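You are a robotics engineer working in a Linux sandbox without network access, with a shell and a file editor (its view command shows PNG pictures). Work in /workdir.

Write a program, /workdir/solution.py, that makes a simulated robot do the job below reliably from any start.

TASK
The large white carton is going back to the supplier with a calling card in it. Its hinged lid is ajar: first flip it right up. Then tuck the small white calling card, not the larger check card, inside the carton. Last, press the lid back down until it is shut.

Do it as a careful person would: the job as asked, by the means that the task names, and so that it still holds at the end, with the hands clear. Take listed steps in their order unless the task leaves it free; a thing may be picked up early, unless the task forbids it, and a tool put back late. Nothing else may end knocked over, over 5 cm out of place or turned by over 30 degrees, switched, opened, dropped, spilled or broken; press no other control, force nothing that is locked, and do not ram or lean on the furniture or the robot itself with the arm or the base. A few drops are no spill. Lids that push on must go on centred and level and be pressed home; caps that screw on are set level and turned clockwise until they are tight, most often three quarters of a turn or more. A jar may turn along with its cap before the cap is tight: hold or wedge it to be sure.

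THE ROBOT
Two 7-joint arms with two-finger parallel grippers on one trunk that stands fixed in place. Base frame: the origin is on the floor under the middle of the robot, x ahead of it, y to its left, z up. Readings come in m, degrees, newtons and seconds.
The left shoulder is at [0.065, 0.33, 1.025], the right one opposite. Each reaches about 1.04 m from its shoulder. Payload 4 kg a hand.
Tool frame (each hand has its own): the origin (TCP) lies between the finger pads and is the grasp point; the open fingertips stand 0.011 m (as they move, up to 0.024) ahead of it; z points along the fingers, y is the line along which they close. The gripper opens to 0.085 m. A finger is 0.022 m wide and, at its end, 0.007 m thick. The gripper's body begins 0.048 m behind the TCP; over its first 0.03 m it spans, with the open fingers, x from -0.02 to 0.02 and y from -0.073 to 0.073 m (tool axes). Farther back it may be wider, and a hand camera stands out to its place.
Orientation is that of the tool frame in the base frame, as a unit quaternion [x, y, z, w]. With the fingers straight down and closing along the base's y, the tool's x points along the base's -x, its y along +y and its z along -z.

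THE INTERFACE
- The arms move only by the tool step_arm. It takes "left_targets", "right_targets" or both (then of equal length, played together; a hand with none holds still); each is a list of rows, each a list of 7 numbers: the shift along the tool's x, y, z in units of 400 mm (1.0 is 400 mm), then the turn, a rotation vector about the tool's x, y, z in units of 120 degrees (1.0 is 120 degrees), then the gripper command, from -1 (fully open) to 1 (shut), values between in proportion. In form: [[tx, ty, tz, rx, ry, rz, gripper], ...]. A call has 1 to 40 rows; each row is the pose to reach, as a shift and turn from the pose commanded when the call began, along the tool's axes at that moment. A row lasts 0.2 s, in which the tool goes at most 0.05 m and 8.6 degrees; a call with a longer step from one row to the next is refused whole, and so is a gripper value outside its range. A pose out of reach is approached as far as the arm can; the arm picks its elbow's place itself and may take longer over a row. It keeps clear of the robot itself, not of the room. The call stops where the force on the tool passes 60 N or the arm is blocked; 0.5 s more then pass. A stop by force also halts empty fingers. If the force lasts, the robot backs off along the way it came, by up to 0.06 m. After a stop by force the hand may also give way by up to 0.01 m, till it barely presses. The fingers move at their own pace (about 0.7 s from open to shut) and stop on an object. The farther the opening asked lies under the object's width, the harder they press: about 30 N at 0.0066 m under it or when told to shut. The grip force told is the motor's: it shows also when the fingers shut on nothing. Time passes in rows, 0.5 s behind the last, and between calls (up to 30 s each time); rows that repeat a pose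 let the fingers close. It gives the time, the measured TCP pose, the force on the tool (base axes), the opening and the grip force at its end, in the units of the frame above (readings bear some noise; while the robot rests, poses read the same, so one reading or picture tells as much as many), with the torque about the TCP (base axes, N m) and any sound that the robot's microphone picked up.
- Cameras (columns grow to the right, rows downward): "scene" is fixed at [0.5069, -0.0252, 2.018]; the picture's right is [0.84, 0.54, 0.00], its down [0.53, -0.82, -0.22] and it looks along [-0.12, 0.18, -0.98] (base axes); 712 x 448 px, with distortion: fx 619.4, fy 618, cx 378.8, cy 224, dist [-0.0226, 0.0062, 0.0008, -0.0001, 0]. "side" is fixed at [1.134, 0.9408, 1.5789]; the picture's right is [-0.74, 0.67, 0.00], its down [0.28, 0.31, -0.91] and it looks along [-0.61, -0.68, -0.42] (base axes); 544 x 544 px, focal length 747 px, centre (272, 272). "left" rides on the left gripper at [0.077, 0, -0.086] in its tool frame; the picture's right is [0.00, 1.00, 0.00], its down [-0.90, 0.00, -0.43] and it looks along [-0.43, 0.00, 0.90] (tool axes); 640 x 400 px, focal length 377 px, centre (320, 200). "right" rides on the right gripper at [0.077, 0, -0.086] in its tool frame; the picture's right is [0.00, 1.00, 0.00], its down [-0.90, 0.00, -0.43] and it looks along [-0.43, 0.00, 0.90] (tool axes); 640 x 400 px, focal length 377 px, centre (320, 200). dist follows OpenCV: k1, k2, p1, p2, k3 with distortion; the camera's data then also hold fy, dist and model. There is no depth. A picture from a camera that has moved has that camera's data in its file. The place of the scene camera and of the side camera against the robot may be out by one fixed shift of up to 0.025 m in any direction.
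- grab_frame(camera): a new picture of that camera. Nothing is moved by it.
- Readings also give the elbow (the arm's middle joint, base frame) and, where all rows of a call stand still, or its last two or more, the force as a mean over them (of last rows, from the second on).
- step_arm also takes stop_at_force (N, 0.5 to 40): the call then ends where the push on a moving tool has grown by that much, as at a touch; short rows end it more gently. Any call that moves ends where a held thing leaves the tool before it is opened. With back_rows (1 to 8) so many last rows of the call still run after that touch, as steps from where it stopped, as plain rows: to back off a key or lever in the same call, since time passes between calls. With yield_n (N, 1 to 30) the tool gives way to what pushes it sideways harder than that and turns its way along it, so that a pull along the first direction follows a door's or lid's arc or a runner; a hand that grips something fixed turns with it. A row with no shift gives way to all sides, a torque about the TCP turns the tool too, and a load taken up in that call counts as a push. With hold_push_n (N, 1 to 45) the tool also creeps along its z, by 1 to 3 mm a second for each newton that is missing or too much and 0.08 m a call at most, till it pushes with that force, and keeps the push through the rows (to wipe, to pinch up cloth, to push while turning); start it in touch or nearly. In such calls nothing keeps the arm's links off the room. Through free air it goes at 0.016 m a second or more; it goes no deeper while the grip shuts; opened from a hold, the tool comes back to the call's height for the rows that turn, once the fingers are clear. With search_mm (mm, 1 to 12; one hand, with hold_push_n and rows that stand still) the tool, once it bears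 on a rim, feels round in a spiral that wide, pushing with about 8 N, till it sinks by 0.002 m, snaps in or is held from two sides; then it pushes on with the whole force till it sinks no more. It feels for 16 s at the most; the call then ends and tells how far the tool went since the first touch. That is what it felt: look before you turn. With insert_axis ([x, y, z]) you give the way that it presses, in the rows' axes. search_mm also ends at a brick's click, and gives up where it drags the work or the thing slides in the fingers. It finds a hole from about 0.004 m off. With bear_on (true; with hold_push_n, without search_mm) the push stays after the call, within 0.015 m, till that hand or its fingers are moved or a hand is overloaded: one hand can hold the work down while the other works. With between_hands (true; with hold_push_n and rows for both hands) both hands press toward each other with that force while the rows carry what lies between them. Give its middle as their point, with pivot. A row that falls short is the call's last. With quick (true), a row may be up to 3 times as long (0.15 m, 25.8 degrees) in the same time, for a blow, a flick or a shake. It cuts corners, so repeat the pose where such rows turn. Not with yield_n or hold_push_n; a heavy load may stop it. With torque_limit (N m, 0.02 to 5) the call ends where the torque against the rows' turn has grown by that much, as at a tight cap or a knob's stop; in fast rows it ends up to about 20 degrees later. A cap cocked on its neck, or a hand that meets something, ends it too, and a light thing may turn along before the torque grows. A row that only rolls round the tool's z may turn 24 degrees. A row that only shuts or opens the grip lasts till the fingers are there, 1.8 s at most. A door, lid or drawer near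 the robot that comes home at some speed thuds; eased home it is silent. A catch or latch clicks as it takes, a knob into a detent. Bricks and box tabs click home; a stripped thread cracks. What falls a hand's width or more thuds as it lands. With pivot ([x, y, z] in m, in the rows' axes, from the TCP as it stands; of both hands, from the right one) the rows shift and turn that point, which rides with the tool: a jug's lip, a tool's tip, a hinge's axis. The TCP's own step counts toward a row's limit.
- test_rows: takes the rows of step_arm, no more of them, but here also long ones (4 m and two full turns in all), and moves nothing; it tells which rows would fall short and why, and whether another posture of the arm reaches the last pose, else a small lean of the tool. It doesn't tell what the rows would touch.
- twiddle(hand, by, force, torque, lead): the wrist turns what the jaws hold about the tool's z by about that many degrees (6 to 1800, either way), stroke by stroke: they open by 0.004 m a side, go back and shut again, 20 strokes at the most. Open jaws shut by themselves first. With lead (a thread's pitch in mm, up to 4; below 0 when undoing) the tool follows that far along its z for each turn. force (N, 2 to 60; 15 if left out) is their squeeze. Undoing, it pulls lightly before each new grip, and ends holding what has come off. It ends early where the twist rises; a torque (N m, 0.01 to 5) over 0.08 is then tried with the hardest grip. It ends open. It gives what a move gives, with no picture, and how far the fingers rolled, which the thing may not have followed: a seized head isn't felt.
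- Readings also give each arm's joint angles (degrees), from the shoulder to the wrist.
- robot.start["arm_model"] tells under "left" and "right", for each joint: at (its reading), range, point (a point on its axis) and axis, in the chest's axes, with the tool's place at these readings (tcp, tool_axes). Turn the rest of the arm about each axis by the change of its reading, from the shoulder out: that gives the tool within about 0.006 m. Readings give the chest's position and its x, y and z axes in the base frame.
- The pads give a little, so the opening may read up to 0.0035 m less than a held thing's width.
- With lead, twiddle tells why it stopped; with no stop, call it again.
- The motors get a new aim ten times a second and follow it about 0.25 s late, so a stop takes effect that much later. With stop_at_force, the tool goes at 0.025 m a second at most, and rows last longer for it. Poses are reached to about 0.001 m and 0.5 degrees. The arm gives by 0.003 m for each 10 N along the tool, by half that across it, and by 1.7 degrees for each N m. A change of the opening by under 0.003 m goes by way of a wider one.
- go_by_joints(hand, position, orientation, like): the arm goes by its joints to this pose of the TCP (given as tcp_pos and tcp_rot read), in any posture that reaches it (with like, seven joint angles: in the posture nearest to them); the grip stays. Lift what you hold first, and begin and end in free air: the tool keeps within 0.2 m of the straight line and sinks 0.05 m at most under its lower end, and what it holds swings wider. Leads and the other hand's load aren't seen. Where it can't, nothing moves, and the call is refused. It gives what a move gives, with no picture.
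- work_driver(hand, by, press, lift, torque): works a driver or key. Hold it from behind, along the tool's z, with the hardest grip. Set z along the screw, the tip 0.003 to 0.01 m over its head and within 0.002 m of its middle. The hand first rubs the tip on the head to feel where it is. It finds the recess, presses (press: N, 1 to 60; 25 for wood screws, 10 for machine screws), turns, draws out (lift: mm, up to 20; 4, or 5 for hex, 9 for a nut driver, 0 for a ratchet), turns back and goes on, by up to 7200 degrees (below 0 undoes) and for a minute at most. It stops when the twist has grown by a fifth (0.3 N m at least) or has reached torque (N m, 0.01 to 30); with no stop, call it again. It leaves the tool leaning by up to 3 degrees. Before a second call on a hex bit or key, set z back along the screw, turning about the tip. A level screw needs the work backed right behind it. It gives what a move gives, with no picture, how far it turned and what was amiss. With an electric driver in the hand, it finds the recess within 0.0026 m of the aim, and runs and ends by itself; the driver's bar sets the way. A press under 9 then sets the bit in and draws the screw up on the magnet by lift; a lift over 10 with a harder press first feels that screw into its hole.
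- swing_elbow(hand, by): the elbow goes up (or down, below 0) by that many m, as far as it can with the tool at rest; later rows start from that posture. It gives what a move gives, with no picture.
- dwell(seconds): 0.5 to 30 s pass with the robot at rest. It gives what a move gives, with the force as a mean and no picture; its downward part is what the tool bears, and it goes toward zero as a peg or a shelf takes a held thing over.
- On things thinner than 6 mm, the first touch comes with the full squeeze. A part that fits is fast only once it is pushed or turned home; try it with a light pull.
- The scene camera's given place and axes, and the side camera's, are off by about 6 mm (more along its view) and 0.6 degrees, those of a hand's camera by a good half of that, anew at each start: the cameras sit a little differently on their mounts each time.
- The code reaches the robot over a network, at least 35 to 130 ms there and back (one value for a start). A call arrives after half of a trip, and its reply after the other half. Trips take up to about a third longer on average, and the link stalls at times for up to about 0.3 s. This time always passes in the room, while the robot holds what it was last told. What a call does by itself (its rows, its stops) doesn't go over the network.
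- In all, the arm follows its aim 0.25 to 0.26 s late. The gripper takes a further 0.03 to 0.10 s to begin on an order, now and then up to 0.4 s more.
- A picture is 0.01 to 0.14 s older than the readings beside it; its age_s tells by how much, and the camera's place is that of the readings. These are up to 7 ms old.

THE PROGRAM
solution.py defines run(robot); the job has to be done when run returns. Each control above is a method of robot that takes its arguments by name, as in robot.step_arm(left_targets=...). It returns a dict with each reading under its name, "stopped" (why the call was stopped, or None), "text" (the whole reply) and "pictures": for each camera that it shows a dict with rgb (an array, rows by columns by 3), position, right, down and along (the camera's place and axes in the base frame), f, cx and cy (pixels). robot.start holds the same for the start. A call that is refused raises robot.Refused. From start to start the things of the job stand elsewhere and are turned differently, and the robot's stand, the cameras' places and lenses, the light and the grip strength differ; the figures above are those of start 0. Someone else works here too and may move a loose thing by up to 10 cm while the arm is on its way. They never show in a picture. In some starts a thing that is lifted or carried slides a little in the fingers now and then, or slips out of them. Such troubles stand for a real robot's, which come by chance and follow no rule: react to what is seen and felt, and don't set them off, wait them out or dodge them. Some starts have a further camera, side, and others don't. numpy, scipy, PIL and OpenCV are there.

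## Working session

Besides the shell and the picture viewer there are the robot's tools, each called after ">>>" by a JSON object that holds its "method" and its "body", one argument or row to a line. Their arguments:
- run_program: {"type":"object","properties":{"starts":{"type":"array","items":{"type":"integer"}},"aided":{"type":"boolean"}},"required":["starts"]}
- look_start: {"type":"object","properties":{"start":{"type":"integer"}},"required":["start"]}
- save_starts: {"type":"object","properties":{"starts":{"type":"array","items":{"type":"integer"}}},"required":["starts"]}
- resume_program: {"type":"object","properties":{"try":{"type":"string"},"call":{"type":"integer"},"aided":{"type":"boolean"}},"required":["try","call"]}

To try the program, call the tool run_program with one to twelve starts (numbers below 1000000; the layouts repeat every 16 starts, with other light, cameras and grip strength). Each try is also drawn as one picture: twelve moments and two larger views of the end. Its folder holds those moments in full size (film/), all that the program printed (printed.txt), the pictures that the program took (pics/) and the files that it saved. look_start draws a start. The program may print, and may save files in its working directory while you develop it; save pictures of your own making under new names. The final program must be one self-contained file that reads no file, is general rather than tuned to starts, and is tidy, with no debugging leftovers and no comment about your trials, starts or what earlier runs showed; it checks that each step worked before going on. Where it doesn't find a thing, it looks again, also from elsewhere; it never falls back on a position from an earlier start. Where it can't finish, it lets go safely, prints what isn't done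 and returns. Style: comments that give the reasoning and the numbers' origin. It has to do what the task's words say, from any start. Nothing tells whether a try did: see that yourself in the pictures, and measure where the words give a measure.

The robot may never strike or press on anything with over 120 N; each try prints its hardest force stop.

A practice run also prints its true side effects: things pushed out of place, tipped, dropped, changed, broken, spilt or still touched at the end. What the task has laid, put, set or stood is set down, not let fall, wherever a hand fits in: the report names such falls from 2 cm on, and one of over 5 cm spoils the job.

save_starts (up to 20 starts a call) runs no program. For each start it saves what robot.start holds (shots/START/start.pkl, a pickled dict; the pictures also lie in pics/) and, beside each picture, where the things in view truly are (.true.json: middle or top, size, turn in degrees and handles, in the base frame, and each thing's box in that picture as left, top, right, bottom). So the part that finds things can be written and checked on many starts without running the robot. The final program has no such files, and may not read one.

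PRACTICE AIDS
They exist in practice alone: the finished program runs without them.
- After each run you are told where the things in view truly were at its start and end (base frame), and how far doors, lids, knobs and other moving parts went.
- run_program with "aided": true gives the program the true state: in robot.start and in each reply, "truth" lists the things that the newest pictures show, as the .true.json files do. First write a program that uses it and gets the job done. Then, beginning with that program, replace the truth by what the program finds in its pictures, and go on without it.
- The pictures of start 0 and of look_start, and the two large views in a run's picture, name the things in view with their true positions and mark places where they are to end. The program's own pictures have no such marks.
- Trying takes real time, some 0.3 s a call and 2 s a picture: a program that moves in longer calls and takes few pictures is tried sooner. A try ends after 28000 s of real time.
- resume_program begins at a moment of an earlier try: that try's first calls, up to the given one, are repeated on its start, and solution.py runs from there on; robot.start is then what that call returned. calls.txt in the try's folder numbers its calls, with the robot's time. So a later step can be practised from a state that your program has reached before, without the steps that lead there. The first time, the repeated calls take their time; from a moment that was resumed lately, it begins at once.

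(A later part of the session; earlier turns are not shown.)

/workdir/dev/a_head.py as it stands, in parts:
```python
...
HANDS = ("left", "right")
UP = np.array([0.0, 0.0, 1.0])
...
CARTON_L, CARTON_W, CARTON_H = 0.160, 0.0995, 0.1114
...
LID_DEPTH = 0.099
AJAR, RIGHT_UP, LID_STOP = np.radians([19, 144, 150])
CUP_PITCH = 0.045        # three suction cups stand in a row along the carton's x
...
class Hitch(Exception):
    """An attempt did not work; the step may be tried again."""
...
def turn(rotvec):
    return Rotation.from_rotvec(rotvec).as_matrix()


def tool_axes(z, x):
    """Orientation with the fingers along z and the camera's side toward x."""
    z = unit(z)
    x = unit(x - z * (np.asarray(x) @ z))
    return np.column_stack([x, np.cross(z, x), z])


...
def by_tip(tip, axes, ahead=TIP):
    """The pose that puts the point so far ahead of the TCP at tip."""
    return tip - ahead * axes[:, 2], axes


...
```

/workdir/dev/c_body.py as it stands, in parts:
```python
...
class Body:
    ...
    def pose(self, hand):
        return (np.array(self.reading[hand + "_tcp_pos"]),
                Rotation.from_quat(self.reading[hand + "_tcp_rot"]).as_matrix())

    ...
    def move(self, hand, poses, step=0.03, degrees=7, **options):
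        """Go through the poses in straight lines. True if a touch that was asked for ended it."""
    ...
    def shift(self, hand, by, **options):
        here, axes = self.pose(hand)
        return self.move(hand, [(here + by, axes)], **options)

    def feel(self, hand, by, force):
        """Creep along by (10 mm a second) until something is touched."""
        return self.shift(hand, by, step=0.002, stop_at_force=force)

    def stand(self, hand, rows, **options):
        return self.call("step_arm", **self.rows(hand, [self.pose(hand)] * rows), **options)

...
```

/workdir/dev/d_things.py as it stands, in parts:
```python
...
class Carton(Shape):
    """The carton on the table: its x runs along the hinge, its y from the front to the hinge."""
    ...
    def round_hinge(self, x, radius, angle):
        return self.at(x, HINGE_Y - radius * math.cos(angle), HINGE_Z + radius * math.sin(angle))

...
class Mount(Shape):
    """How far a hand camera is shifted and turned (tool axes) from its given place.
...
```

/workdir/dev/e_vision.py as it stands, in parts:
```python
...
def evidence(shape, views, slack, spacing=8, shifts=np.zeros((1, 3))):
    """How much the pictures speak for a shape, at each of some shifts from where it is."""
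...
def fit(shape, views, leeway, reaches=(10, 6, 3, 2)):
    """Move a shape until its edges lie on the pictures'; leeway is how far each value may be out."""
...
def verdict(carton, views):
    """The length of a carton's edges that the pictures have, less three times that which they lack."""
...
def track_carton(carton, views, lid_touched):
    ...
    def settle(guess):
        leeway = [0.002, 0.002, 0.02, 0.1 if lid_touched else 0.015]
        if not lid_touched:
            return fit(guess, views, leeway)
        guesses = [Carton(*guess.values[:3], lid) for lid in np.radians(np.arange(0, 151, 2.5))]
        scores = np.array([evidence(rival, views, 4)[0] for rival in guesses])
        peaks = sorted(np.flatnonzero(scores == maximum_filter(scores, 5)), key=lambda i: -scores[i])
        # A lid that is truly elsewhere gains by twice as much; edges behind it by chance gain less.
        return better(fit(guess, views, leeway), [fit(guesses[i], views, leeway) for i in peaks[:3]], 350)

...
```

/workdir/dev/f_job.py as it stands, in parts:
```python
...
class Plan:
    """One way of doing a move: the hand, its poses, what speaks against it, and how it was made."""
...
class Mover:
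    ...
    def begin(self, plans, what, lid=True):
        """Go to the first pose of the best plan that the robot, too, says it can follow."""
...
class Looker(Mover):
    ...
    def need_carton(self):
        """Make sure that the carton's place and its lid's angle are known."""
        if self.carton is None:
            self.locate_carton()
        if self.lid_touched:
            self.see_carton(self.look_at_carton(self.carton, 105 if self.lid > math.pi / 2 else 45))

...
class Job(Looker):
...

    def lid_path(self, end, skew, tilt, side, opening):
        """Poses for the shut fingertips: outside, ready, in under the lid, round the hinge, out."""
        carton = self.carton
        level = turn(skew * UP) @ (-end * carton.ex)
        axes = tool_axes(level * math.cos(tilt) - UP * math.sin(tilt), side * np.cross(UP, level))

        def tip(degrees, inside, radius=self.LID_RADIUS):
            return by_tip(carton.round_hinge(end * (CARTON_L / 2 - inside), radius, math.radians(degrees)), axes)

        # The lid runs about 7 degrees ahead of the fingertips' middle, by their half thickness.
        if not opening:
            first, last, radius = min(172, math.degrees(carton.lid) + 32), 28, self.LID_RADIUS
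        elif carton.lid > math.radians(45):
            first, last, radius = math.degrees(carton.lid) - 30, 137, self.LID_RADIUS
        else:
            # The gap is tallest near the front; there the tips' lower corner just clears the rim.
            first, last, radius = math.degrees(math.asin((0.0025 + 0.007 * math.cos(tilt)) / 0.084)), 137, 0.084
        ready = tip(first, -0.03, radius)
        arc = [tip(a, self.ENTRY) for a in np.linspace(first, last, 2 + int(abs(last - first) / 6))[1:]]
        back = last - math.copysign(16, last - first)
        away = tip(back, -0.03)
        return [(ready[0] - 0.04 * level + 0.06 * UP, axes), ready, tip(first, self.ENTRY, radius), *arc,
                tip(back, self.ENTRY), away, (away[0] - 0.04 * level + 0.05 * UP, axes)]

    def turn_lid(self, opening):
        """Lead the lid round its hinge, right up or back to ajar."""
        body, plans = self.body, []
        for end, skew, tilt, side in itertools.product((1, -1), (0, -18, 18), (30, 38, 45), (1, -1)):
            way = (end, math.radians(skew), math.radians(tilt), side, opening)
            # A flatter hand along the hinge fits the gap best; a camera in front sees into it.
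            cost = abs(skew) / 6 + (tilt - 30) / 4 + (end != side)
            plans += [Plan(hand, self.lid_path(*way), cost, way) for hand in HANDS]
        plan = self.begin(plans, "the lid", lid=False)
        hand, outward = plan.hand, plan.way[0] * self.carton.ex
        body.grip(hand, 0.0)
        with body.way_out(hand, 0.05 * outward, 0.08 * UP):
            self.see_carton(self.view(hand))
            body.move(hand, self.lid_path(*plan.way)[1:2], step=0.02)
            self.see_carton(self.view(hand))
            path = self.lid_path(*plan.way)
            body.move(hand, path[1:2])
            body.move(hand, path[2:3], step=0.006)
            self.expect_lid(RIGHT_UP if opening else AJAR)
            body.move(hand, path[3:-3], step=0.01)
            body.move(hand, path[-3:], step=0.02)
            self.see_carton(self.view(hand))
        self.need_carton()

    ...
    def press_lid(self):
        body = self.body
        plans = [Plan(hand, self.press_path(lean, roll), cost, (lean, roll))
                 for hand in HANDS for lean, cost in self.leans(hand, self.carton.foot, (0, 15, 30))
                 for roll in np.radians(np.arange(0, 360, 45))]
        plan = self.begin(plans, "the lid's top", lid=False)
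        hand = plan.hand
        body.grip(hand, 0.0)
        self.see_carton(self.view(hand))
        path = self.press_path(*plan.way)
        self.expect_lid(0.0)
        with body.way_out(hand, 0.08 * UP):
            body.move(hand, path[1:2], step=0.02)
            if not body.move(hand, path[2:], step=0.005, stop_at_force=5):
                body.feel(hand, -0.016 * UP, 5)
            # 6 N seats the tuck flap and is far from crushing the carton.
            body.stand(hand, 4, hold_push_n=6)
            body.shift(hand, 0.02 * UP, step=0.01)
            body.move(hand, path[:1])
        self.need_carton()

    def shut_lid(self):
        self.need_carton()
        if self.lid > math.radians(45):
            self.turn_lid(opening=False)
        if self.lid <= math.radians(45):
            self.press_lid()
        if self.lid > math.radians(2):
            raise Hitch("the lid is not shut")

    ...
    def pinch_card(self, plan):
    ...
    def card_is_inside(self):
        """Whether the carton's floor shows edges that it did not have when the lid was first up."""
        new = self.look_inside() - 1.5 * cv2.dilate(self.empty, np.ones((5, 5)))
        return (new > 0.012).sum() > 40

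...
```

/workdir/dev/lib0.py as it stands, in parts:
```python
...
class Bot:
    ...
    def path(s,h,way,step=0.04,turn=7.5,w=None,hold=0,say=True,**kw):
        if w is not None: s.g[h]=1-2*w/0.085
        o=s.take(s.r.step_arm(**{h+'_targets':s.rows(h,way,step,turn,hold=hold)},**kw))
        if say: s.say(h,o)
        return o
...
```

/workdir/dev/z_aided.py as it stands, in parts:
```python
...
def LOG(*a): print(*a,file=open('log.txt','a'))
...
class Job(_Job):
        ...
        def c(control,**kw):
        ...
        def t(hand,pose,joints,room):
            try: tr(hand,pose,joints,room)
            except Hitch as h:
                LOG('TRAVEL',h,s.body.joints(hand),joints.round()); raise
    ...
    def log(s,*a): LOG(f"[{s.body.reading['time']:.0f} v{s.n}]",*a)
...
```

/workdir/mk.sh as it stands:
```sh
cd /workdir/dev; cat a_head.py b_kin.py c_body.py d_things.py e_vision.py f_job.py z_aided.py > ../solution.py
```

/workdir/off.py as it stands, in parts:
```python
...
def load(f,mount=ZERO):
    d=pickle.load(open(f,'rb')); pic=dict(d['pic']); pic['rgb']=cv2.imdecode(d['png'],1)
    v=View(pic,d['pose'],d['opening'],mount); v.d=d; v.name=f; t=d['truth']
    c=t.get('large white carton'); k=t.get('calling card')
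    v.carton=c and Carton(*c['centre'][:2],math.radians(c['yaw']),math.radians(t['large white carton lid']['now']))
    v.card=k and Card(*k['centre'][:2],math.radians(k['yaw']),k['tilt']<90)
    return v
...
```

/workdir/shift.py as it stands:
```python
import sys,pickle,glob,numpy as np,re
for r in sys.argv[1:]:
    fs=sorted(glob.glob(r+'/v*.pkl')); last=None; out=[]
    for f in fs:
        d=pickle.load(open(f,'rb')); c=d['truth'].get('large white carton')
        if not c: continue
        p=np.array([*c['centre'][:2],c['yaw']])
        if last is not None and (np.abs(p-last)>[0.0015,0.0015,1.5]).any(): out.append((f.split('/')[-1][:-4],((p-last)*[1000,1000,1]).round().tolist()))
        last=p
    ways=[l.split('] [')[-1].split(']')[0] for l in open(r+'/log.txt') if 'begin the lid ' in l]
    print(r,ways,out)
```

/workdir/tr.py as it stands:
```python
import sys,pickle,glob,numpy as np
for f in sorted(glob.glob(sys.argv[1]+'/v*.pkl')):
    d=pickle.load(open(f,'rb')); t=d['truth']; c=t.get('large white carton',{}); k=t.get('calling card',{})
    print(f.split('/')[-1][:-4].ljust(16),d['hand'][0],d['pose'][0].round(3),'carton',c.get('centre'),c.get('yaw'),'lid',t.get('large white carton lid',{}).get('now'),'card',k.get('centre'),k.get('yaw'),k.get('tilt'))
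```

```bash
cd /workdir; python - <<'E'
p='dev/f_job.py'; s=open(p).read()
old=s[s.index('    def lid_path'):s.index('        plan = self.begin(plans, "the lid", lid=False)')]
new='''    def lid_path(self, end, skew, tilt, side, opening):
        """Poses for the shut fingertips: outside, ready, in under the lid, round the hinge, out."""
        carton = self.carton
        level = turn(end * skew * UP) @ (-end * carton.ex)
        axes = tool_axes(level * math.cos(tilt) - UP * math.sin(tilt), side * np.cross(UP, level))

        def tip(degrees, inside, radius=self.LID_RADIUS):
            point = carton.round_hinge(end * (CARTON_L / 2 - inside), radius, math.radians(degrees))
            return by_tip(point, axes)

        # The lid runs about 7 degrees ahead of the fingertips' middle, by their half thickness.
        lid, radius, entry = math.degrees(carton.lid), self.LID_RADIUS, self.ENTRY
        if not opening:
            first, last = min(172, lid + 32), 28
        elif lid > 45:
            first, last = lid - 30, 137
        else:
            # The gap is tallest near the front; there the tips' lower corner just clears the rim.
            radius = 0.084
            first, last = math.degrees(math.asin((0.0025 + 0.007 * math.cos(tilt)) / radius)), 137
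            # Any farther in, the fingers' slanting back would meet the lid and shove the carton.
            entry = 0.007 / math.tan(tilt) - 0.012 * skew
        ready = tip(first, -0.03, radius)
        arc = [tip(a, np.interp(a, (65, 100), (entry, self.ENTRY)))
               for a in np.linspace(first, last, 2 + int(abs(last - first) / 6))[1:]]
        back = last - math.copysign(16, last - first)
        away = tip(back, -0.03)
        return [(ready[0] - 0.04 * level + 0.06 * UP, axes), ready, tip(first, entry, radius), *arc,
                tip(back, self.ENTRY), away, (away[0] - 0.04 * level + 0.05 * UP, axes)]

    def turn_lid(self, opening):
        """Lead the lid round its hinge, right up or back to ajar."""
        body, plans = self.body, []
        for end, skew, tilt, side in itertools.product((1, -1), (0, -18, 18), (30, 38, 45), (1, -1)):
            way = (end, math.radians(skew), math.radians(tilt), side, opening)
            # A flat hand along the hinge fits the gap best, and a camera in front sees into it.
            # Fingers that point against the lid's way wedge the carton aside.
            against = skew > 0 if opening else skew < 0
            cost = abs(skew) / 6 + (tilt - 30) / 4 * (1 + against) + 2 * against + (end != side)
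            plans += [Plan(hand, self.lid_path(*way), cost, way) for hand in HANDS]
'''
s=s.replace(old,new)
s=s.replace('''            if not body.move(hand, path[2:], step=0.005, stop_at_force=5):
                body.feel(hand, -0.016 * UP, 5)
            # 6 N seats the tuck flap and is far from crushing the carton.
            body.stand(hand, 4, hold_push_n=6)
            body.shift(hand, 0.02 * UP, step=0.01)
            body.move(hand, path[:1])
        self.need_carton()
''','''            if not (body.move(hand, path[2:], step=0.005, stop_at_force=5)
                    or body.feel(hand, -0.016 * UP, 5)):
                raise Hitch("the fingertips met no lid")
            # 6 N seats the tuck flap and is far from crushing the carton.
            body.stand(hand, 4, hold_push_n=6)
            proud = body.pose(hand)[0][2] - path[-1][0][2] + 0.083 * math.sin(math.radians(4))
            LOG('proud', proud)
            if proud > 0.005:
                raise Hitch("the lid does not go down")
            body.shift(hand, 0.02 * UP, step=0.01)
            body.move(hand, path[:1])
        self.need_carton()
''')
s=s.replace('if self.lid > math.radians(2):\n            raise Hitch("the lid is not shut")','if self.lid > SHUT:\n            raise Hitch("the lid is not shut")')
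open(p,'w').write(s)
p='dev/a_head.py'; s=open(p).read()
s=s.replace("AJAR, RIGHT_UP, LID_STOP = np.radians([19, 144, 150])","SHUT, AJAR, RIGHT_UP, LID_STOP = np.radians([2.5, 19, 144, 150])")
open(p,'w').write(s)
E
sh mk.sh
cat > t8.py <<'E'
from off import *
import multiprocessing as mp
def one(f):
    d=pickle.load(open(f,'rb'))
    if d['carton'] is None or 'large white carton' not in d['truth']: return
    v=load(f,Mount(*d['mount'])); views=[v]; lee=[0.002,0.002,0.02,0.1]
    g=Carton(*d['carton'][:3],v.carton.lid); t=fit(g,views,lee)
    guesses = [Carton(*g.values[:3], lid) for lid in np.radians(np.arange(0, 151, 2.5))]
    scores = np.array([evidence(rival, views, 4)[0] for rival in guesses])
    peaks = sorted(np.flatnonzero(scores == maximum_filter(scores, 5)), key=lambda i: -scores[i])
    r=[fit(guesses[i],views,lee) for i in peaks[:3]]
    return f,round(math.degrees(v.carton.lid)),[(round(math.degrees(c.lid)),verdict(c,views)-verdict(t,views)) for c in r if abs(c.lid-t.lid)>0.05]
if __name__=='__main__':
    fs=[f for r in sys.argv[1:] for f in sorted(glob.glob(r+'/v*.pkl')) if any(t in f for t in ('turn_lid','press_lid','look_at_carton'))]
    R=[r for r in mp.Pool(2).map(one,fs) if r]; print(len(R))
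    for f,lid,out in R:
        if any(g>0 for _,g in out): print(f[5:],lid,[(a,int(b)) for a,b in out])
E
time python t8.py runs/018* runs/019* runs/020*
```

```text
146
020_start0/v030_look_at_carton.pkl 0 [(40, 8), (56, -88)]
020_start0/v031_press_lid.pkl 0 [(11, 70), (62, -698)]
020_start0/v037_press_lid.pkl 0 [(11, 84), (73, -434)]
real	0m20.029s
user	0m36.751s
sys	0m0.913s
```

```bash
cd /workdir; python - <<'E'
p='dev/e_vision.py'; s=open(p).read()
s=s.replace("        # A lid that is truly elsewhere gains by twice as much; edges behind it by chance gain less.\n","        # Things behind the carton can lend a false lid up to 100 pixels of edge.\n").replace("for i in peaks[:3]], 350)","for i in peaks[:3]], 150)")
open(p,'w').write(s)
p='dev/z_aided.py'; s=open(p).read()
s+='''    def pinch_card(s,plan):
        super().pinch_card(plan)
    def slide_card(s,*a):
        super().slide_card(*a)
        if NEG: s.log('NEGATIVE',s.card_is_inside())
NEG=True
'''
open(p,'w').write(s)
E
sh mk.sh
```

```text
(no output)
```

>>> {"method": "run_program", "body": {
  "starts": [30,22,19,32,26,34,17,23],
  "aided": true
}}

```text
start 30: the program ran to its end; ended at 209 s after 105 calls; force stops 0; side effects: none; picture: runs/021_start30/film.png
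truly, at the start (base frame, m): large white carton lid middle [0.477, 0.361, 1.059], turned to 19.1 degrees (shut 0.0, open 150.0); calling card middle [0.492, -0.146, 0.93], turned -176.0 degrees; large white carton top [0.477, 0.36, 0.934], turned -8.0 degrees; large white carton middle [0.477, 0.36, 0.985], turned -8.0 degrees; pass tray middle [0.664, -0.26, 0.955], turned -90.0 degrees; suction cup middle [0.477, 0.36, 0.953], turned -52.0 degrees; undersized dummy cheese middle [0.664, -0.46, 0.947], turned -90.0 degrees; round dummy cheese middle [0.674, -0.215, 0.954], turned -90.0 degrees; reject tray middle [0.664, -0.5, 0.955], turned -90.0 degrees; top right drawer middle [0.579, -0.345, 0.798], slid to 0.0 (shut 0.0, open 0.38); ash grey dummy cheese middle [0.634, -0.085, 0.947], turned -90.0 degrees
truly, at the end (base frame, m): large white carton lid middle [0.481, 0.359, 1.042], turned to -0.0 degrees (shut 0.0, open 150.0); calling card middle [0.491, 0.362, 0.962], turned 170.0 degrees; large white carton middle [0.481, 0.361, 0.985], turned -10.0 degrees; tall white dummy cheese middle [0.624, 0.34, 0.959], turned -90.0 degrees
truly, parts that move: large white carton lid turns from 0 (shut) to 150 (open) degrees: 19.1 at the start, -0 to 143.4 on the way, -0 at the end; top right drawer slides from 0 (shut) to 380 (open) mm: 0 at the start, 0 to 0 on the way, 0 at the end; top left drawer slides from 0 (shut) to 380 (open) mm: 0 at the start, 0 to 0 on the way, 0 at the end
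Done: the card is in the carton and its lid is shut.

start 22: the program ran to its end; ended at 213 s after 105 calls; force stops 0; side effects: none; picture: runs/021_start22/film.png
truly, at the start (base frame, m): large white carton lid middle [0.534, 0.233, 1.059], turned to 19.1 degrees (shut 0.0, open 150.0); calling card middle [0.587, -0.291, 0.93], turned 167.0 degrees; large white carton top [0.534, 0.232, 0.934], turned -30.0 degrees; large white carton middle [0.534, 0.232, 0.985], turned -30.0 degrees; suction cup middle [0.534, 0.232, 0.953], turned -74.0 degrees; suction cup middle [0.577, 0.216, 0.953], turned -74.0 degrees
truly, at the end (base frame, m): large white carton lid middle [0.538, 0.229, 1.042], turned to -0.0 degrees (shut 0.0, open 150.0); calling card middle [0.551, 0.23, 0.961], turned 151.0 degrees; suction cup middle [0.496, 0.246, 0.953], turned -74.0 degrees; large white carton middle [0.539, 0.231, 0.985], turned -30.0 degrees; suction cup middle [0.539, 0.23, 0.953], turned -74.0 degrees
truly, parts that move: large white carton lid turns from 0 (shut) to 150 (open) degrees: 19.1 at the start, -0 to 144.3 on the way, -0 at the end; top right drawer slides from 0 (shut) to 380 (open) mm: 0 at the start, 0 to 0 on the way, 0 at the end; top left drawer slides from 0 (shut) to 380 (open) mm: 0 at the start, 0 to 0 on the way, 0 at the end
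Done: the card is in the carton and its lid is shut.

start 19: the program ran to its end; ended at 309 s after 168 calls; force stops 0; side effects: none; picture: runs/021_start19/film.png
truly, at the start (base frame, m): large white carton lid middle [0.507, 0.175, 1.059], turned to 19.1 degrees (shut 0.0, open 150.0); calling card middle [0.48, -0.129, 0.93], turned 19.0 degrees; large white carton top [0.507, 0.174, 0.934], turned -1.0 degrees; large white carton middle [0.507, 0.174, 0.985], turned -1.0 degrees; suction cup middle [0.507, 0.174, 0.953], turned -45.0 degrees; suction cup middle [0.552, 0.181, 0.953], turned -45.0 degrees; ash grey dummy cheese middle [0.68, -0.135, 0.947], turned -90.0 degrees
truly, at the end (base frame, m): large white carton lid middle [0.509, 0.172, 1.042], turned to -0.0 degrees (shut 0.0, open 150.0); calling card middle [0.521, 0.175, 0.96], turned 180.0 degrees; large white carton middle [0.509, 0.174, 0.985], turned -1.0 degrees
truly, parts that move: large white carton lid turns from 0 (shut) to 150 (open) degrees: 19.1 at the start, -0 to 143.5 on the way, -0 at the end; top right drawer slides from 0 (shut) to 380 (open) mm: 0 at the start, 0 to 0 on the way, 0 at the end
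While trying to tuck the card in: the card has slipped from the fingers.
Done: the card is in the carton and its lid is shut.

start 32: the program ran to its end; ended at 246 s after 112 calls; force stops 0; side effects: none; picture: runs/021_start32/film.png
truly, at the start (base frame, m): large white carton lid middle [0.508, 0.348, 1.059], turned to 19.1 degrees (shut 0.0, open 150.0); calling card middle [0.5, -0.021, 0.93], turned 156.0 degrees; large white carton middle [0.507, 0.349, 0.985], turned -136.0 degrees; suction cup middle [0.48, 0.312, 0.953], turned 180.0 degrees; pass tray middle [0.694, -0.26, 0.955], turned -90.0 degrees; suction cup middle [0.507, 0.349, 0.953], turned 180.0 degrees; top right drawer middle [0.579, -0.345, 0.798], slid to 0.0 (shut 0.0, open 0.38); round dummy cheese middle [0.704, -0.215, 0.954], turned -90.0 degrees; reject tray middle [0.694, -0.5, 0.955], turned -90.0 degrees; ash grey dummy cheese middle [0.664, -0.085, 0.947], turned -90.0 degrees
truly, at the end (base frame, m): large white carton lid middle [0.506, 0.35, 1.042], turned to -0.0 degrees (shut 0.0, open 150.0); calling card middle [0.514, 0.357, 0.961], turned -137.0 degrees; large white carton middle [0.507, 0.349, 0.985], turned -136.0 degrees
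truly, parts that move: large white carton lid turns from 0 (shut) to 150 (open) degrees: 19.1 at the start, -0 to 144.2 on the way, -0 at the end; top right drawer slides from 0 (shut) to 380 (open) mm: 0 at the start, 0 to 0 on the way, 0 at the end; second right drawer slides from 0 (shut) to 380 (open) mm: 0 at the start, 0 to 0 on the way, 0 at the end; top left drawer slides from 0 (shut) to 380 (open) mm: 0 at the start, 0 to 0 on the way, 0 at the end
Done: the card is in the carton and its lid is shut.

start 26: the program ran to its end; ended at 228 s after 110 calls; force stops 0; side effects: none; picture: runs/021_start26/film.png
truly, at the start (base frame, m): large white carton lid middle [0.556, 0.171, 1.059], turned to 19.1 degrees (shut 0.0, open 150.0); calling card middle [0.63, -0.053, 0.93], turned 2.0 degrees; large white carton middle [0.557, 0.17, 0.985], turned 37.0 degrees; suction cup middle [0.526, 0.136, 0.953], turned -6.0 degrees; suction cup middle [0.557, 0.17, 0.953], turned -6.0 degrees; suction cup middle [0.588, 0.204, 0.953], turned -6.0 degrees
truly, at the end (base frame, m): large white carton lid middle [0.558, 0.167, 1.042], turned to -0.0 degrees (shut 0.0, open 150.0); calling card middle [0.564, 0.174, 0.962], turned 38.0 degrees
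truly, parts that move: large white carton lid turns from 0 (shut) to 150 (open) degrees: 19.1 at the start, -0 to 144.5 on the way, -0 at the end; top right drawer slides from 0 (shut) to 380 (open) mm: 0 at the start, 0 to 0 on the way, 0 at the end
Done: the card is in the carton and its lid is shut.

start 34: the program ran to its end; ended at 262 s after 127 calls; force stops 0; side effects: none; picture: runs/021_start34/film.png
truly, at the start (base frame, m): large white carton lid middle [0.543, 0.338, 1.059], turned to 19.1 degrees (shut 0.0, open 150.0); calling card middle [0.471, -0.056, 0.93], turned 75.0 degrees; large white carton middle [0.542, 0.338, 0.985], turned -87.0 degrees; pass tray middle [0.744, -0.31, 0.955], turned -90.0 degrees; top right drawer middle [0.629, -0.395, 0.798], slid to 0.0 (shut 0.0, open 0.38); round dummy cheese middle [0.754, -0.265, 0.954], turned -90.0 degrees; ash grey dummy cheese middle [0.714, -0.135, 0.947], turned -90.0 degrees
truly, at the end (base frame, m): large white carton lid middle [0.54, 0.339, 1.042], turned to -0.0 degrees (shut 0.0, open 150.0); calling card middle [0.544, 0.35, 0.961], turned 92.0 degrees; large white carton middle [0.542, 0.339, 0.985], turned -88.0 degrees
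truly, parts that move: large white carton lid turns from 0 (shut) to 150 (open) degrees: 19.1 at the start, -0 to 143.9 on the way, -0 at the end; top right drawer slides from 0 (shut) to 380 (open) mm: 0 at the start, 0 to 0 on the way, 0 at the end; bench scale tare button slides from 0 (shut) to 2 (open) mm: -0 at the start, -0 to -0 on the way, -0 at the end
Done: the card is in the carton and its lid is shut.

start 17: the program ran to its end; ended at 213 s after 107 calls; force stops 0; side effects: none; picture: runs/021_start17/film.png
truly, at the start (base frame, m): large white carton lid middle [0.601, 0.162, 1.059], turned to 19.1 degrees (shut 0.0, open 150.0); calling card middle [0.688, -0.189, 0.93], turned 160.0 degrees; large white carton middle [0.601, 0.163, 0.985], turned -153.0 degrees; suction cup middle [0.601, 0.163, 0.953], turned 163.0 degrees; suction cup middle [0.637, 0.191, 0.953], turned 163.0 degrees
truly, at the end (base frame, m): large white carton lid middle [0.601, 0.164, 1.042], turned to -0.0 degrees (shut 0.0, open 150.0); calling card middle [0.625, 0.154, 0.955], turned -179.0 degrees
truly, parts that move: large white carton lid turns from 0 (shut) to 150 (open) degrees: 19.1 at the start, -0 to 144.8 on the way, -0 at the end
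Done: the card is in the carton and its lid is shut.

start 23: the program ran to its end; ended at 274 s after 130 calls; force stops 0; side effects: none; picture: runs/021_start23/film.png
truly, at the start (base frame, m): large white carton lid middle [0.515, 0.134, 1.059], turned to 19.1 degrees (shut 0.0, open 150.0); calling card middle [0.596, -0.194, 0.93], turned -112.0 degrees; large white carton middle [0.516, 0.135, 0.985], turned 135.0 degrees
truly, at the end (base frame, m): large white carton lid middle [0.518, 0.132, 1.042], turned to -0.0 degrees (shut 0.0, open 150.0); calling card middle [0.526, 0.126, 0.962], turned 138.0 degrees
truly, parts that move: large white carton lid turns from 0 (shut) to 150 (open) degrees: 19.1 at the start, -0 to 142.6 on the way, -0 at the end; top right drawer slides from 0 (shut) to 380 (open) mm: 0 at the start, 0 to 0 on the way, 0 at the end
While trying to tuck the card in: the card is not where it was.
Done: the card is in the carton and its lid is shut.
```

```bash
cd /workdir; python shift.py runs/021*; grep -h -E "proud|inside \[" runs/021*/log.txt | sed 's/np.int64//g' | tr '\n' ' '; echo; for s in 19 23; do echo "=== $s"; sed -n '/== flip/,/== tuck/p' runs/021_start$s/log.txt | cut -c1-150; done;  python tr.py runs/021_start19 | cut -c1-20,75-
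```

```text
runs/021_start17 ['1.   0.   0.52 1.   1.  ', ' 1.    0.    0.52 -1.    0.  '] []
runs/021_start19 ['-1.   -0.31  0.52 -1.    1.  ', '-1.   -0.31  0.52  1.    0.  '] []
runs/021_start22 ['-1.    0.    0.79  1.    1.  ', '-1.    0.    0.66 -1.    0.  '] [('v007_turn_lid', [3.0, -2.0, 0.0])]
runs/021_start23 ['1.   0.   0.66 1.   1.  ', '1.   0.   0.79 1.   0.  '] [('v007_turn_lid', [0.0, -3.0, 2.0])]
runs/021_start26 ['-1.    0.    0.52 -1.    1.  ', '-1.    0.    0.52 -1.    0.  '] []
runs/021_start30 ['-1.    0.    0.79 -1.    1.  ', '-1.    0.    0.79 -1.    0.  '] [('v007_turn_lid', [3.0, 1.0, -1.0])]
runs/021_start32 ['1.   0.   0.52 1.   1.  ', '1.   0.   0.52 1.   0.  '] []
runs/021_start34 [' 1.   -0.31  0.52  1.    1.  ', ' 1.   -0.31  0.52  1.    0.  '] []
[120 v13] inside [(25), (12), (9)] [162 v18] inside [(982), (851), (661)] proud -0.00046201309672833785 [143 v15] inside [(3), (2), (1)] [212 v24] inside [(46), (28), (13)] [253 v29] inside [(417), (295), (203)] proud 3.7986903271607086e-05 [122 v13] inside [(0), (0), (0)] [163 v18] inside [(543), (431), (314)] proud -0.0011620130967284828 [188 v19] inside [(4), (2), (1)] [229 v24] inside [(409), (313), (238)] proud 0.00013798690327159607 [137 v13] inside [(24), (10), (5)] [178 v18] inside [(359), (252), (188)] proud 0.00033798690327157405 [127 v13] inside [(3), (1), (1)] [168 v18] inside [(460), (330), (210)] proud 0.000599999999999927 [132 v14] inside [(35), (19), (7)] [189 v19] inside [(379), (266), (168)] proud 0.00029999999999996 [158 v16] inside [(46), (17), (11)] [213 v21] inside [(436), (326), (225)] proud 0.00023798690327158506 
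=== 19
[88 v8] == flip the lid right up True real 169s
[102 v8] begin the card right merit 20.7 cost 0.0 [25. 25.  0. 81.  0. 74. 65.] [ 0.5  -0.12  0.93  0.49 -0.12  0.93 -0.   -0.33  0.   -0.    0.    1.
[102 v9] card see_card True [ 479.3 -129.8   19.1] depth 28.4 ('err', array([-0.7, -0.8,  0.1]))
  feel True 8.5 of 16.0
[112 v10] card see_card True [ 492.1 -121.3    4.5] depth 41.2 ('err', array([ 0.1, -0.3, -0.5]))
[114 v10] begin the card right merit 21.7 cost 0.0 [25. 26. -0. 78. -0. 76. 35.] [ 0.46 -0.12  0.93 -0.   -0.08  0.   -0.    0.    1.05] 4s
[114 v11] card see_card True [ 491.9 -121.     4.5] depth 41.0 ('err', array([-0.1, -0. , -0.5]))
  feel True 7.3 of 16.0
[124 v12] card see_card True [ 461.6 -122.4    0.5] depth 10.7 ('err', array([-0.4, -0.4, -0.5]))
[128 v12] begin the card right merit 21.0 cost 0.0 [ 27.  23.   0.  84.  -0.  73. -27.] [ 0.46 -0.12  0.93 -0.   -0.01  0.   -0.    0.    0.  ] 8s
[128 v13] card see_card True [ 462.4 -121.9    0.5] depth 11.5 ('err', array([ 0.4,  0.1, -0.5]))
  feel True 5.2 of 16.0
[136 v14] card see_card True [ 457.8 -120.5    0.5] depth 6.9 ('err', array([ 0.8,  0.5, -0.5]))
[143 v14] begin a place to look from left merit 21.2 cost 0.0 [ 29.   5.  -0.  85.  11.  75. -31.] False 14s
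[143 v15] carton ('err', array([0.3, 0.9, 0.1, 1.2]), 'lid', 144.6) [   1. 1176.]
[143 v15] inside [np.int64(3), np.int64(2), np.int64(1)]
[143 v15] NEGATIVE False
[150 v15] begin the card's overhanging end left merit 11.3 cost 5.5 [ 83.  51. -10. 105.  94.  97. -66.] [-0.12  0.01 -1.   -0.14  0.   -1.57  0.02] 1
  feel True 7.5 of 20.0
[163 v18] carton ('err', array([0.3, 0.9, 0.1, 1.2]), 'lid', 144.6) [ 1. 68.]
REFUSED/SLIP the card has slipped from the fingers 0
[167 v18] HITCH the card has slipped from the fingers
[170 v18] begin a place to look from left merit 21.1 cost 0.0 [ -5.  10. -30.  85.  -1.  69.  21.] False 5s
[170 v19] card <genexpr> False [535.3  35.2 179.2] depth 84.2 ('err', array([1.3, 0.2, 0.2]))
[182 v19] begin the card left merit 19.0 cost 0.0 [ 17.  40. -32.  59.  20.  86. 106.] [ 0.49 -0.    0.93 -0.    0.01 -0.   -0.    0.    3.67] 21s
[182 v20] card see_card False [536.4  34.5 179.2] depth 85.3 ('err', array([ 2.4, -0.5,  0.2]))
  feel True 8.0 of 16.0
[193 v21] card see_card False [492.9   0.1  -0.8] depth 41.9 ('err', array([-1.1, -1.9,  0.2]))
[196 v21] begin the card left merit 21.1 cost 0.0 [ 21.  38. -33.  63.  20.  84. 130.] [ 0.46 -0.    0.93 -0.    0.01 -0.   -0.    0.    3.14] 5s
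[196 v22] card see_card False [492.9  -0.3  -0.7] depth 41.8 ('err', array([-1.1, -2.3,  0.3]))
  feel True 6.4 of 16.0
[206 v23] card see_card False [460.5  -0.6  -0.7] depth 9.4 ('err', array([ 1.5, -1.6, -0.7]))
[212 v23] begin a place to look from left merit 20.6 cost 0.0 [11.  5. -0. 84. -9. 76. 35.] False 10s
[212 v24] carton ('err', array([1.4, 1.4, 0.1, 1.4]), 'lid', 144.8) [   1. 1064.]
[212 v24] inside [np.int64(46), np.int64(28), np.int64(13)]
[212 v24] NEGATIVE False
[222 v24] begin the card's overhanging end left merit 10.5 cost 5.4 [ 81.  47. -10. 130.  93.  97. -86.] [-0.   -0.01 -1.   -0.14  0.   -1.57  0.02] 1
  feel True 7.3 of 20.0
[235 v27] carton ('err', array([2.1, 0.5, 0.3, 1.4]), 'lid', 144.8) [  1. 464.]
[238 v28] carton ('err', array([ 2.2, -0.2,  0.3,  0.4]), 'lid', 143.8) [   0.99 1264.  ]
  feel True 42.4 of 52.0
[253 v28] begin a place to look from left merit 21.2 cost 0.0 [11.  5.  0. 83. -9. 76. 35.] False 3s
[253 v29] carton ('err', array([1.6, 2.4, 0.1, 1.5]), 'lid', 145.0) [   0.99 1068.  ]
[253 v29] inside [np.int64(417), np.int64(295), np.int64(203)]
[253 v29] == tuck the card in True real 528s
=== 23
[75 v8] == flip the lid right up True real 148s
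[90 v8] begin the card right merit 16.1 cost 0.0 [-14.  55. -83.  61.  56. 101. -18.] [ 0.5  -0.19  0.93  0.44 -0.16  0.93 -0.   -1.19  0.   -0.    0.
[92 v9] card see_card True [ 596.2 -193.8  247.5] depth 195.3 ('err', array([ 0.2,  0.2, -0.6]))
  feel True 6.9 of 16.0
[112 v11] HITCH the card is not where it was
POSTURE [ -57.   14. -111.   98.   29.   77.  -57.] [ -51.4   13.2 -101.5   96.5   27.9   75.1  -53.9]
[116 v11] begin a place to look from right merit 20.9 cost 0.0 [ -57.   14. -111.   98.   29.   77.  -57.] False 8s
[116 v12] card <genexpr> None
[128 v12] begin a place to look from left merit 20.9 cost 0.0 [ 38.  -1.   0. 102. -18.  44. -35.] False 28s
[128 v13] card <genexpr> None
[136 v13] begin a place to look from right merit 21.1 cost 0.0 [-12.  -5.   0.  96. -24.  79. -29.] False 17s
[136 v14] card <genexpr> True [ 609.9 -126.   248.4] depth 209.0 ('err', array([ 0.9,  1. , -0.6]))
[147 v14] begin the card right merit 15.8 cost 0.0 [ -2.  54. -72.  51.  52. 100. -17.] [ 0.5  -0.13  0.93  0.44 -0.16  0.93 -0.   -1.19  0.   -0.    
[147 v15] card see_card True [ 609.4 -127.1  248.4] depth 208.5 ('err', array([ 0.4, -0.1, -0.6]))
  feel True 7.8 of 16.0
[167 v16] card see_card True [ 441.3 -159.1  184.3] depth 40.4 ('err', array([0.3, 0.9, 0.3]))
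[171 v16] begin the card right merit 21.5 cost 0.0 [ -11.   24.  -50.   91.   19.   74. -132.] [ 0.41 -0.16  0.93 -0.   -0.08  0.   -0.    0.    4.71]
[171 v17] card see_card True [ 441.2 -158.9  184.3] depth 40.3 ('err', array([0.2, 1.1, 0.3]))
  feel True 8.4 of 16.0
[181 v18] card see_card True [ 409.7 -159.2  180.4] depth 8.8 ('err', array([-0.3,  0.8,  0.4]))
[188 v18] begin a place to look from left merit 21.2 cost 0.0 [ 30.   8.   0.  81.   8.  76. -31.] False 12s
[188 v19] carton ('err', array([-0.3,  0.5,  0.4,  2.4]), 'lid', 144.8) [  1. 948.]
[188 v19] inside [np.int64(4), np.int64(2), np.int64(1)]
[188 v19] NEGATIVE False
[195 v19] begin the card's overhanging end left merit 2.3 cost 12.4 [ 89.  54.  -9.  97.  89.  99. -61.] [-0.16  0.01 -1.    0.23  0.   -1.57  0.08] 1
  feel True 6.7 of 20.0
[209 v22] carton ('err', array([-0.6, -1.7, -0.2, -0.2]), 'lid', 142.2) [  1. 668.]
[213 v23] carton ('err', array([ 0.2,  1. , -0.2,  0.3]), 'lid', 142.7) [   0.99 1224.  ]
  feel True 41.3 of 52.2
[229 v23] begin a place to look from left merit 21.4 cost 0.0 [ 30.   8.   0.  80.   8.  76. -31.] False 4s
[229 v24] carton ('err', array([-0.3,  0.4,  0.3,  2. ]), 'lid', 144.5) [  1. 944.]
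[229 v24] inside [np.int64(409), np.int64(313), np.int64(238)]
[229 v24] == tuck the card in True real 517s
v001_look_over   l [id 19.1 card [0.48, -0.129, 0.93] 19.0 0
v002_look_over   l [id 19.1 card [0.48, -0.129, 0.93] 19.0 0
v003_look_over   r [0 lid 19.1 card [0.48, -0.129, 0.93] 19.0 0
v004_look_over   r [0 lid 19.1 card [0.48, -0.129, 0.93] 19.0 0
v005_turn_lid    r [id 19.1 card [0.48, -0.129, 0.93] 19.0 0
v006_turn_lid    r [id 19.1 card [0.48, -0.129, 0.93] 19.0 0
v007_turn_lid    r [id 143.4 card [0.48, -0.129, 0.93] 19.0 0
v008_look_inside l [id 143.4 card [0.48, -0.129, 0.93] 19.0 0
v009_see_card    r [0 lid 143.4 card [0.48, -0.129, 0.93] 19.0 0
v010_see_card    r [0 lid 143.4 card [0.492, -0.121, 0.93] 5.0 0
v011_see_card    r [0 lid 143.4 card [0.492, -0.121, 0.93] 5.0 0
v012_see_card    r [0 lid 143.4 card [0.462, -0.122, 0.93] 1.0 0
v013_see_card    r [0 lid 143.4 card [0.462, -0.122, 0.93] 1.0 0
v014_see_card    r [0 lid 143.4 card [0.457, -0.121, 0.93] 1.0 0
v015_look_inside l [id 143.4 card [0.457, -0.121, 0.93] 1.0 0
v016_pinch_card  l [0 lid 143.4 card [0.457, -0.121, 0.93] 1.0 0
v017_carry_card  l [0 lid 143.4 card [0.519, -0.118, 0.999] 1.0 0
v018_carry_card  l [0 lid 143.4 card [0.516, -0.034, 1.107] 1.0 62
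v019_look_for_card l lid 143.4 card [0.534, 0.035, 0.93] 179.0 180
v020_see_card    l [id 143.4 card [0.534, 0.035, 0.93] 179.0 180
v021_see_card    l [.985] -1.0 lid 143.4 card [0.494, 0.002, 0.93] 179.0 180
v022_see_card    l [id 143.4 card [0.494, 0.002, 0.93] 179.0 180
v023_see_card    l [id 143.4 card [0.459, 0.001, 0.93] 180.0 180
v024_look_inside l [id 143.4 card [0.459, 0.001, 0.93] 180.0 180
v025_pinch_card  l [id 143.4 card [0.459, 0.001, 0.93] 180.0 180
v026_carry_card  l [0 lid 143.4 card [0.523, -0.002, 1.002] 180.0 180
v027_carry_card  l [id 143.4 card [0.517, 0.054, 1.102] 180.0 118
v028_carry_card  l [id 143.4 card [0.521, 0.177, 1.12] -179.0 98
v029_look_inside l [id 143.5 card [0.519, 0.175, 0.96] 180.0 118
v030_turn_lid    r [id 143.5 card [0.519, 0.175, 0.96] 180.0 118
v031_turn_lid    r [id 143.5 card [0.519, 0.175, 0.96] 180.0 118
v032_turn_lid    r [id 20.9 card [0.52, 0.175, 0.96] 179.0 119
v033_press_lid   l [id 20.9 card [0.52, 0.175, 0.96] 179.0 119
v034_look_at_carton 0 lid -0.0 card [0.521, 0.175, 0.96] 180.0 119
```

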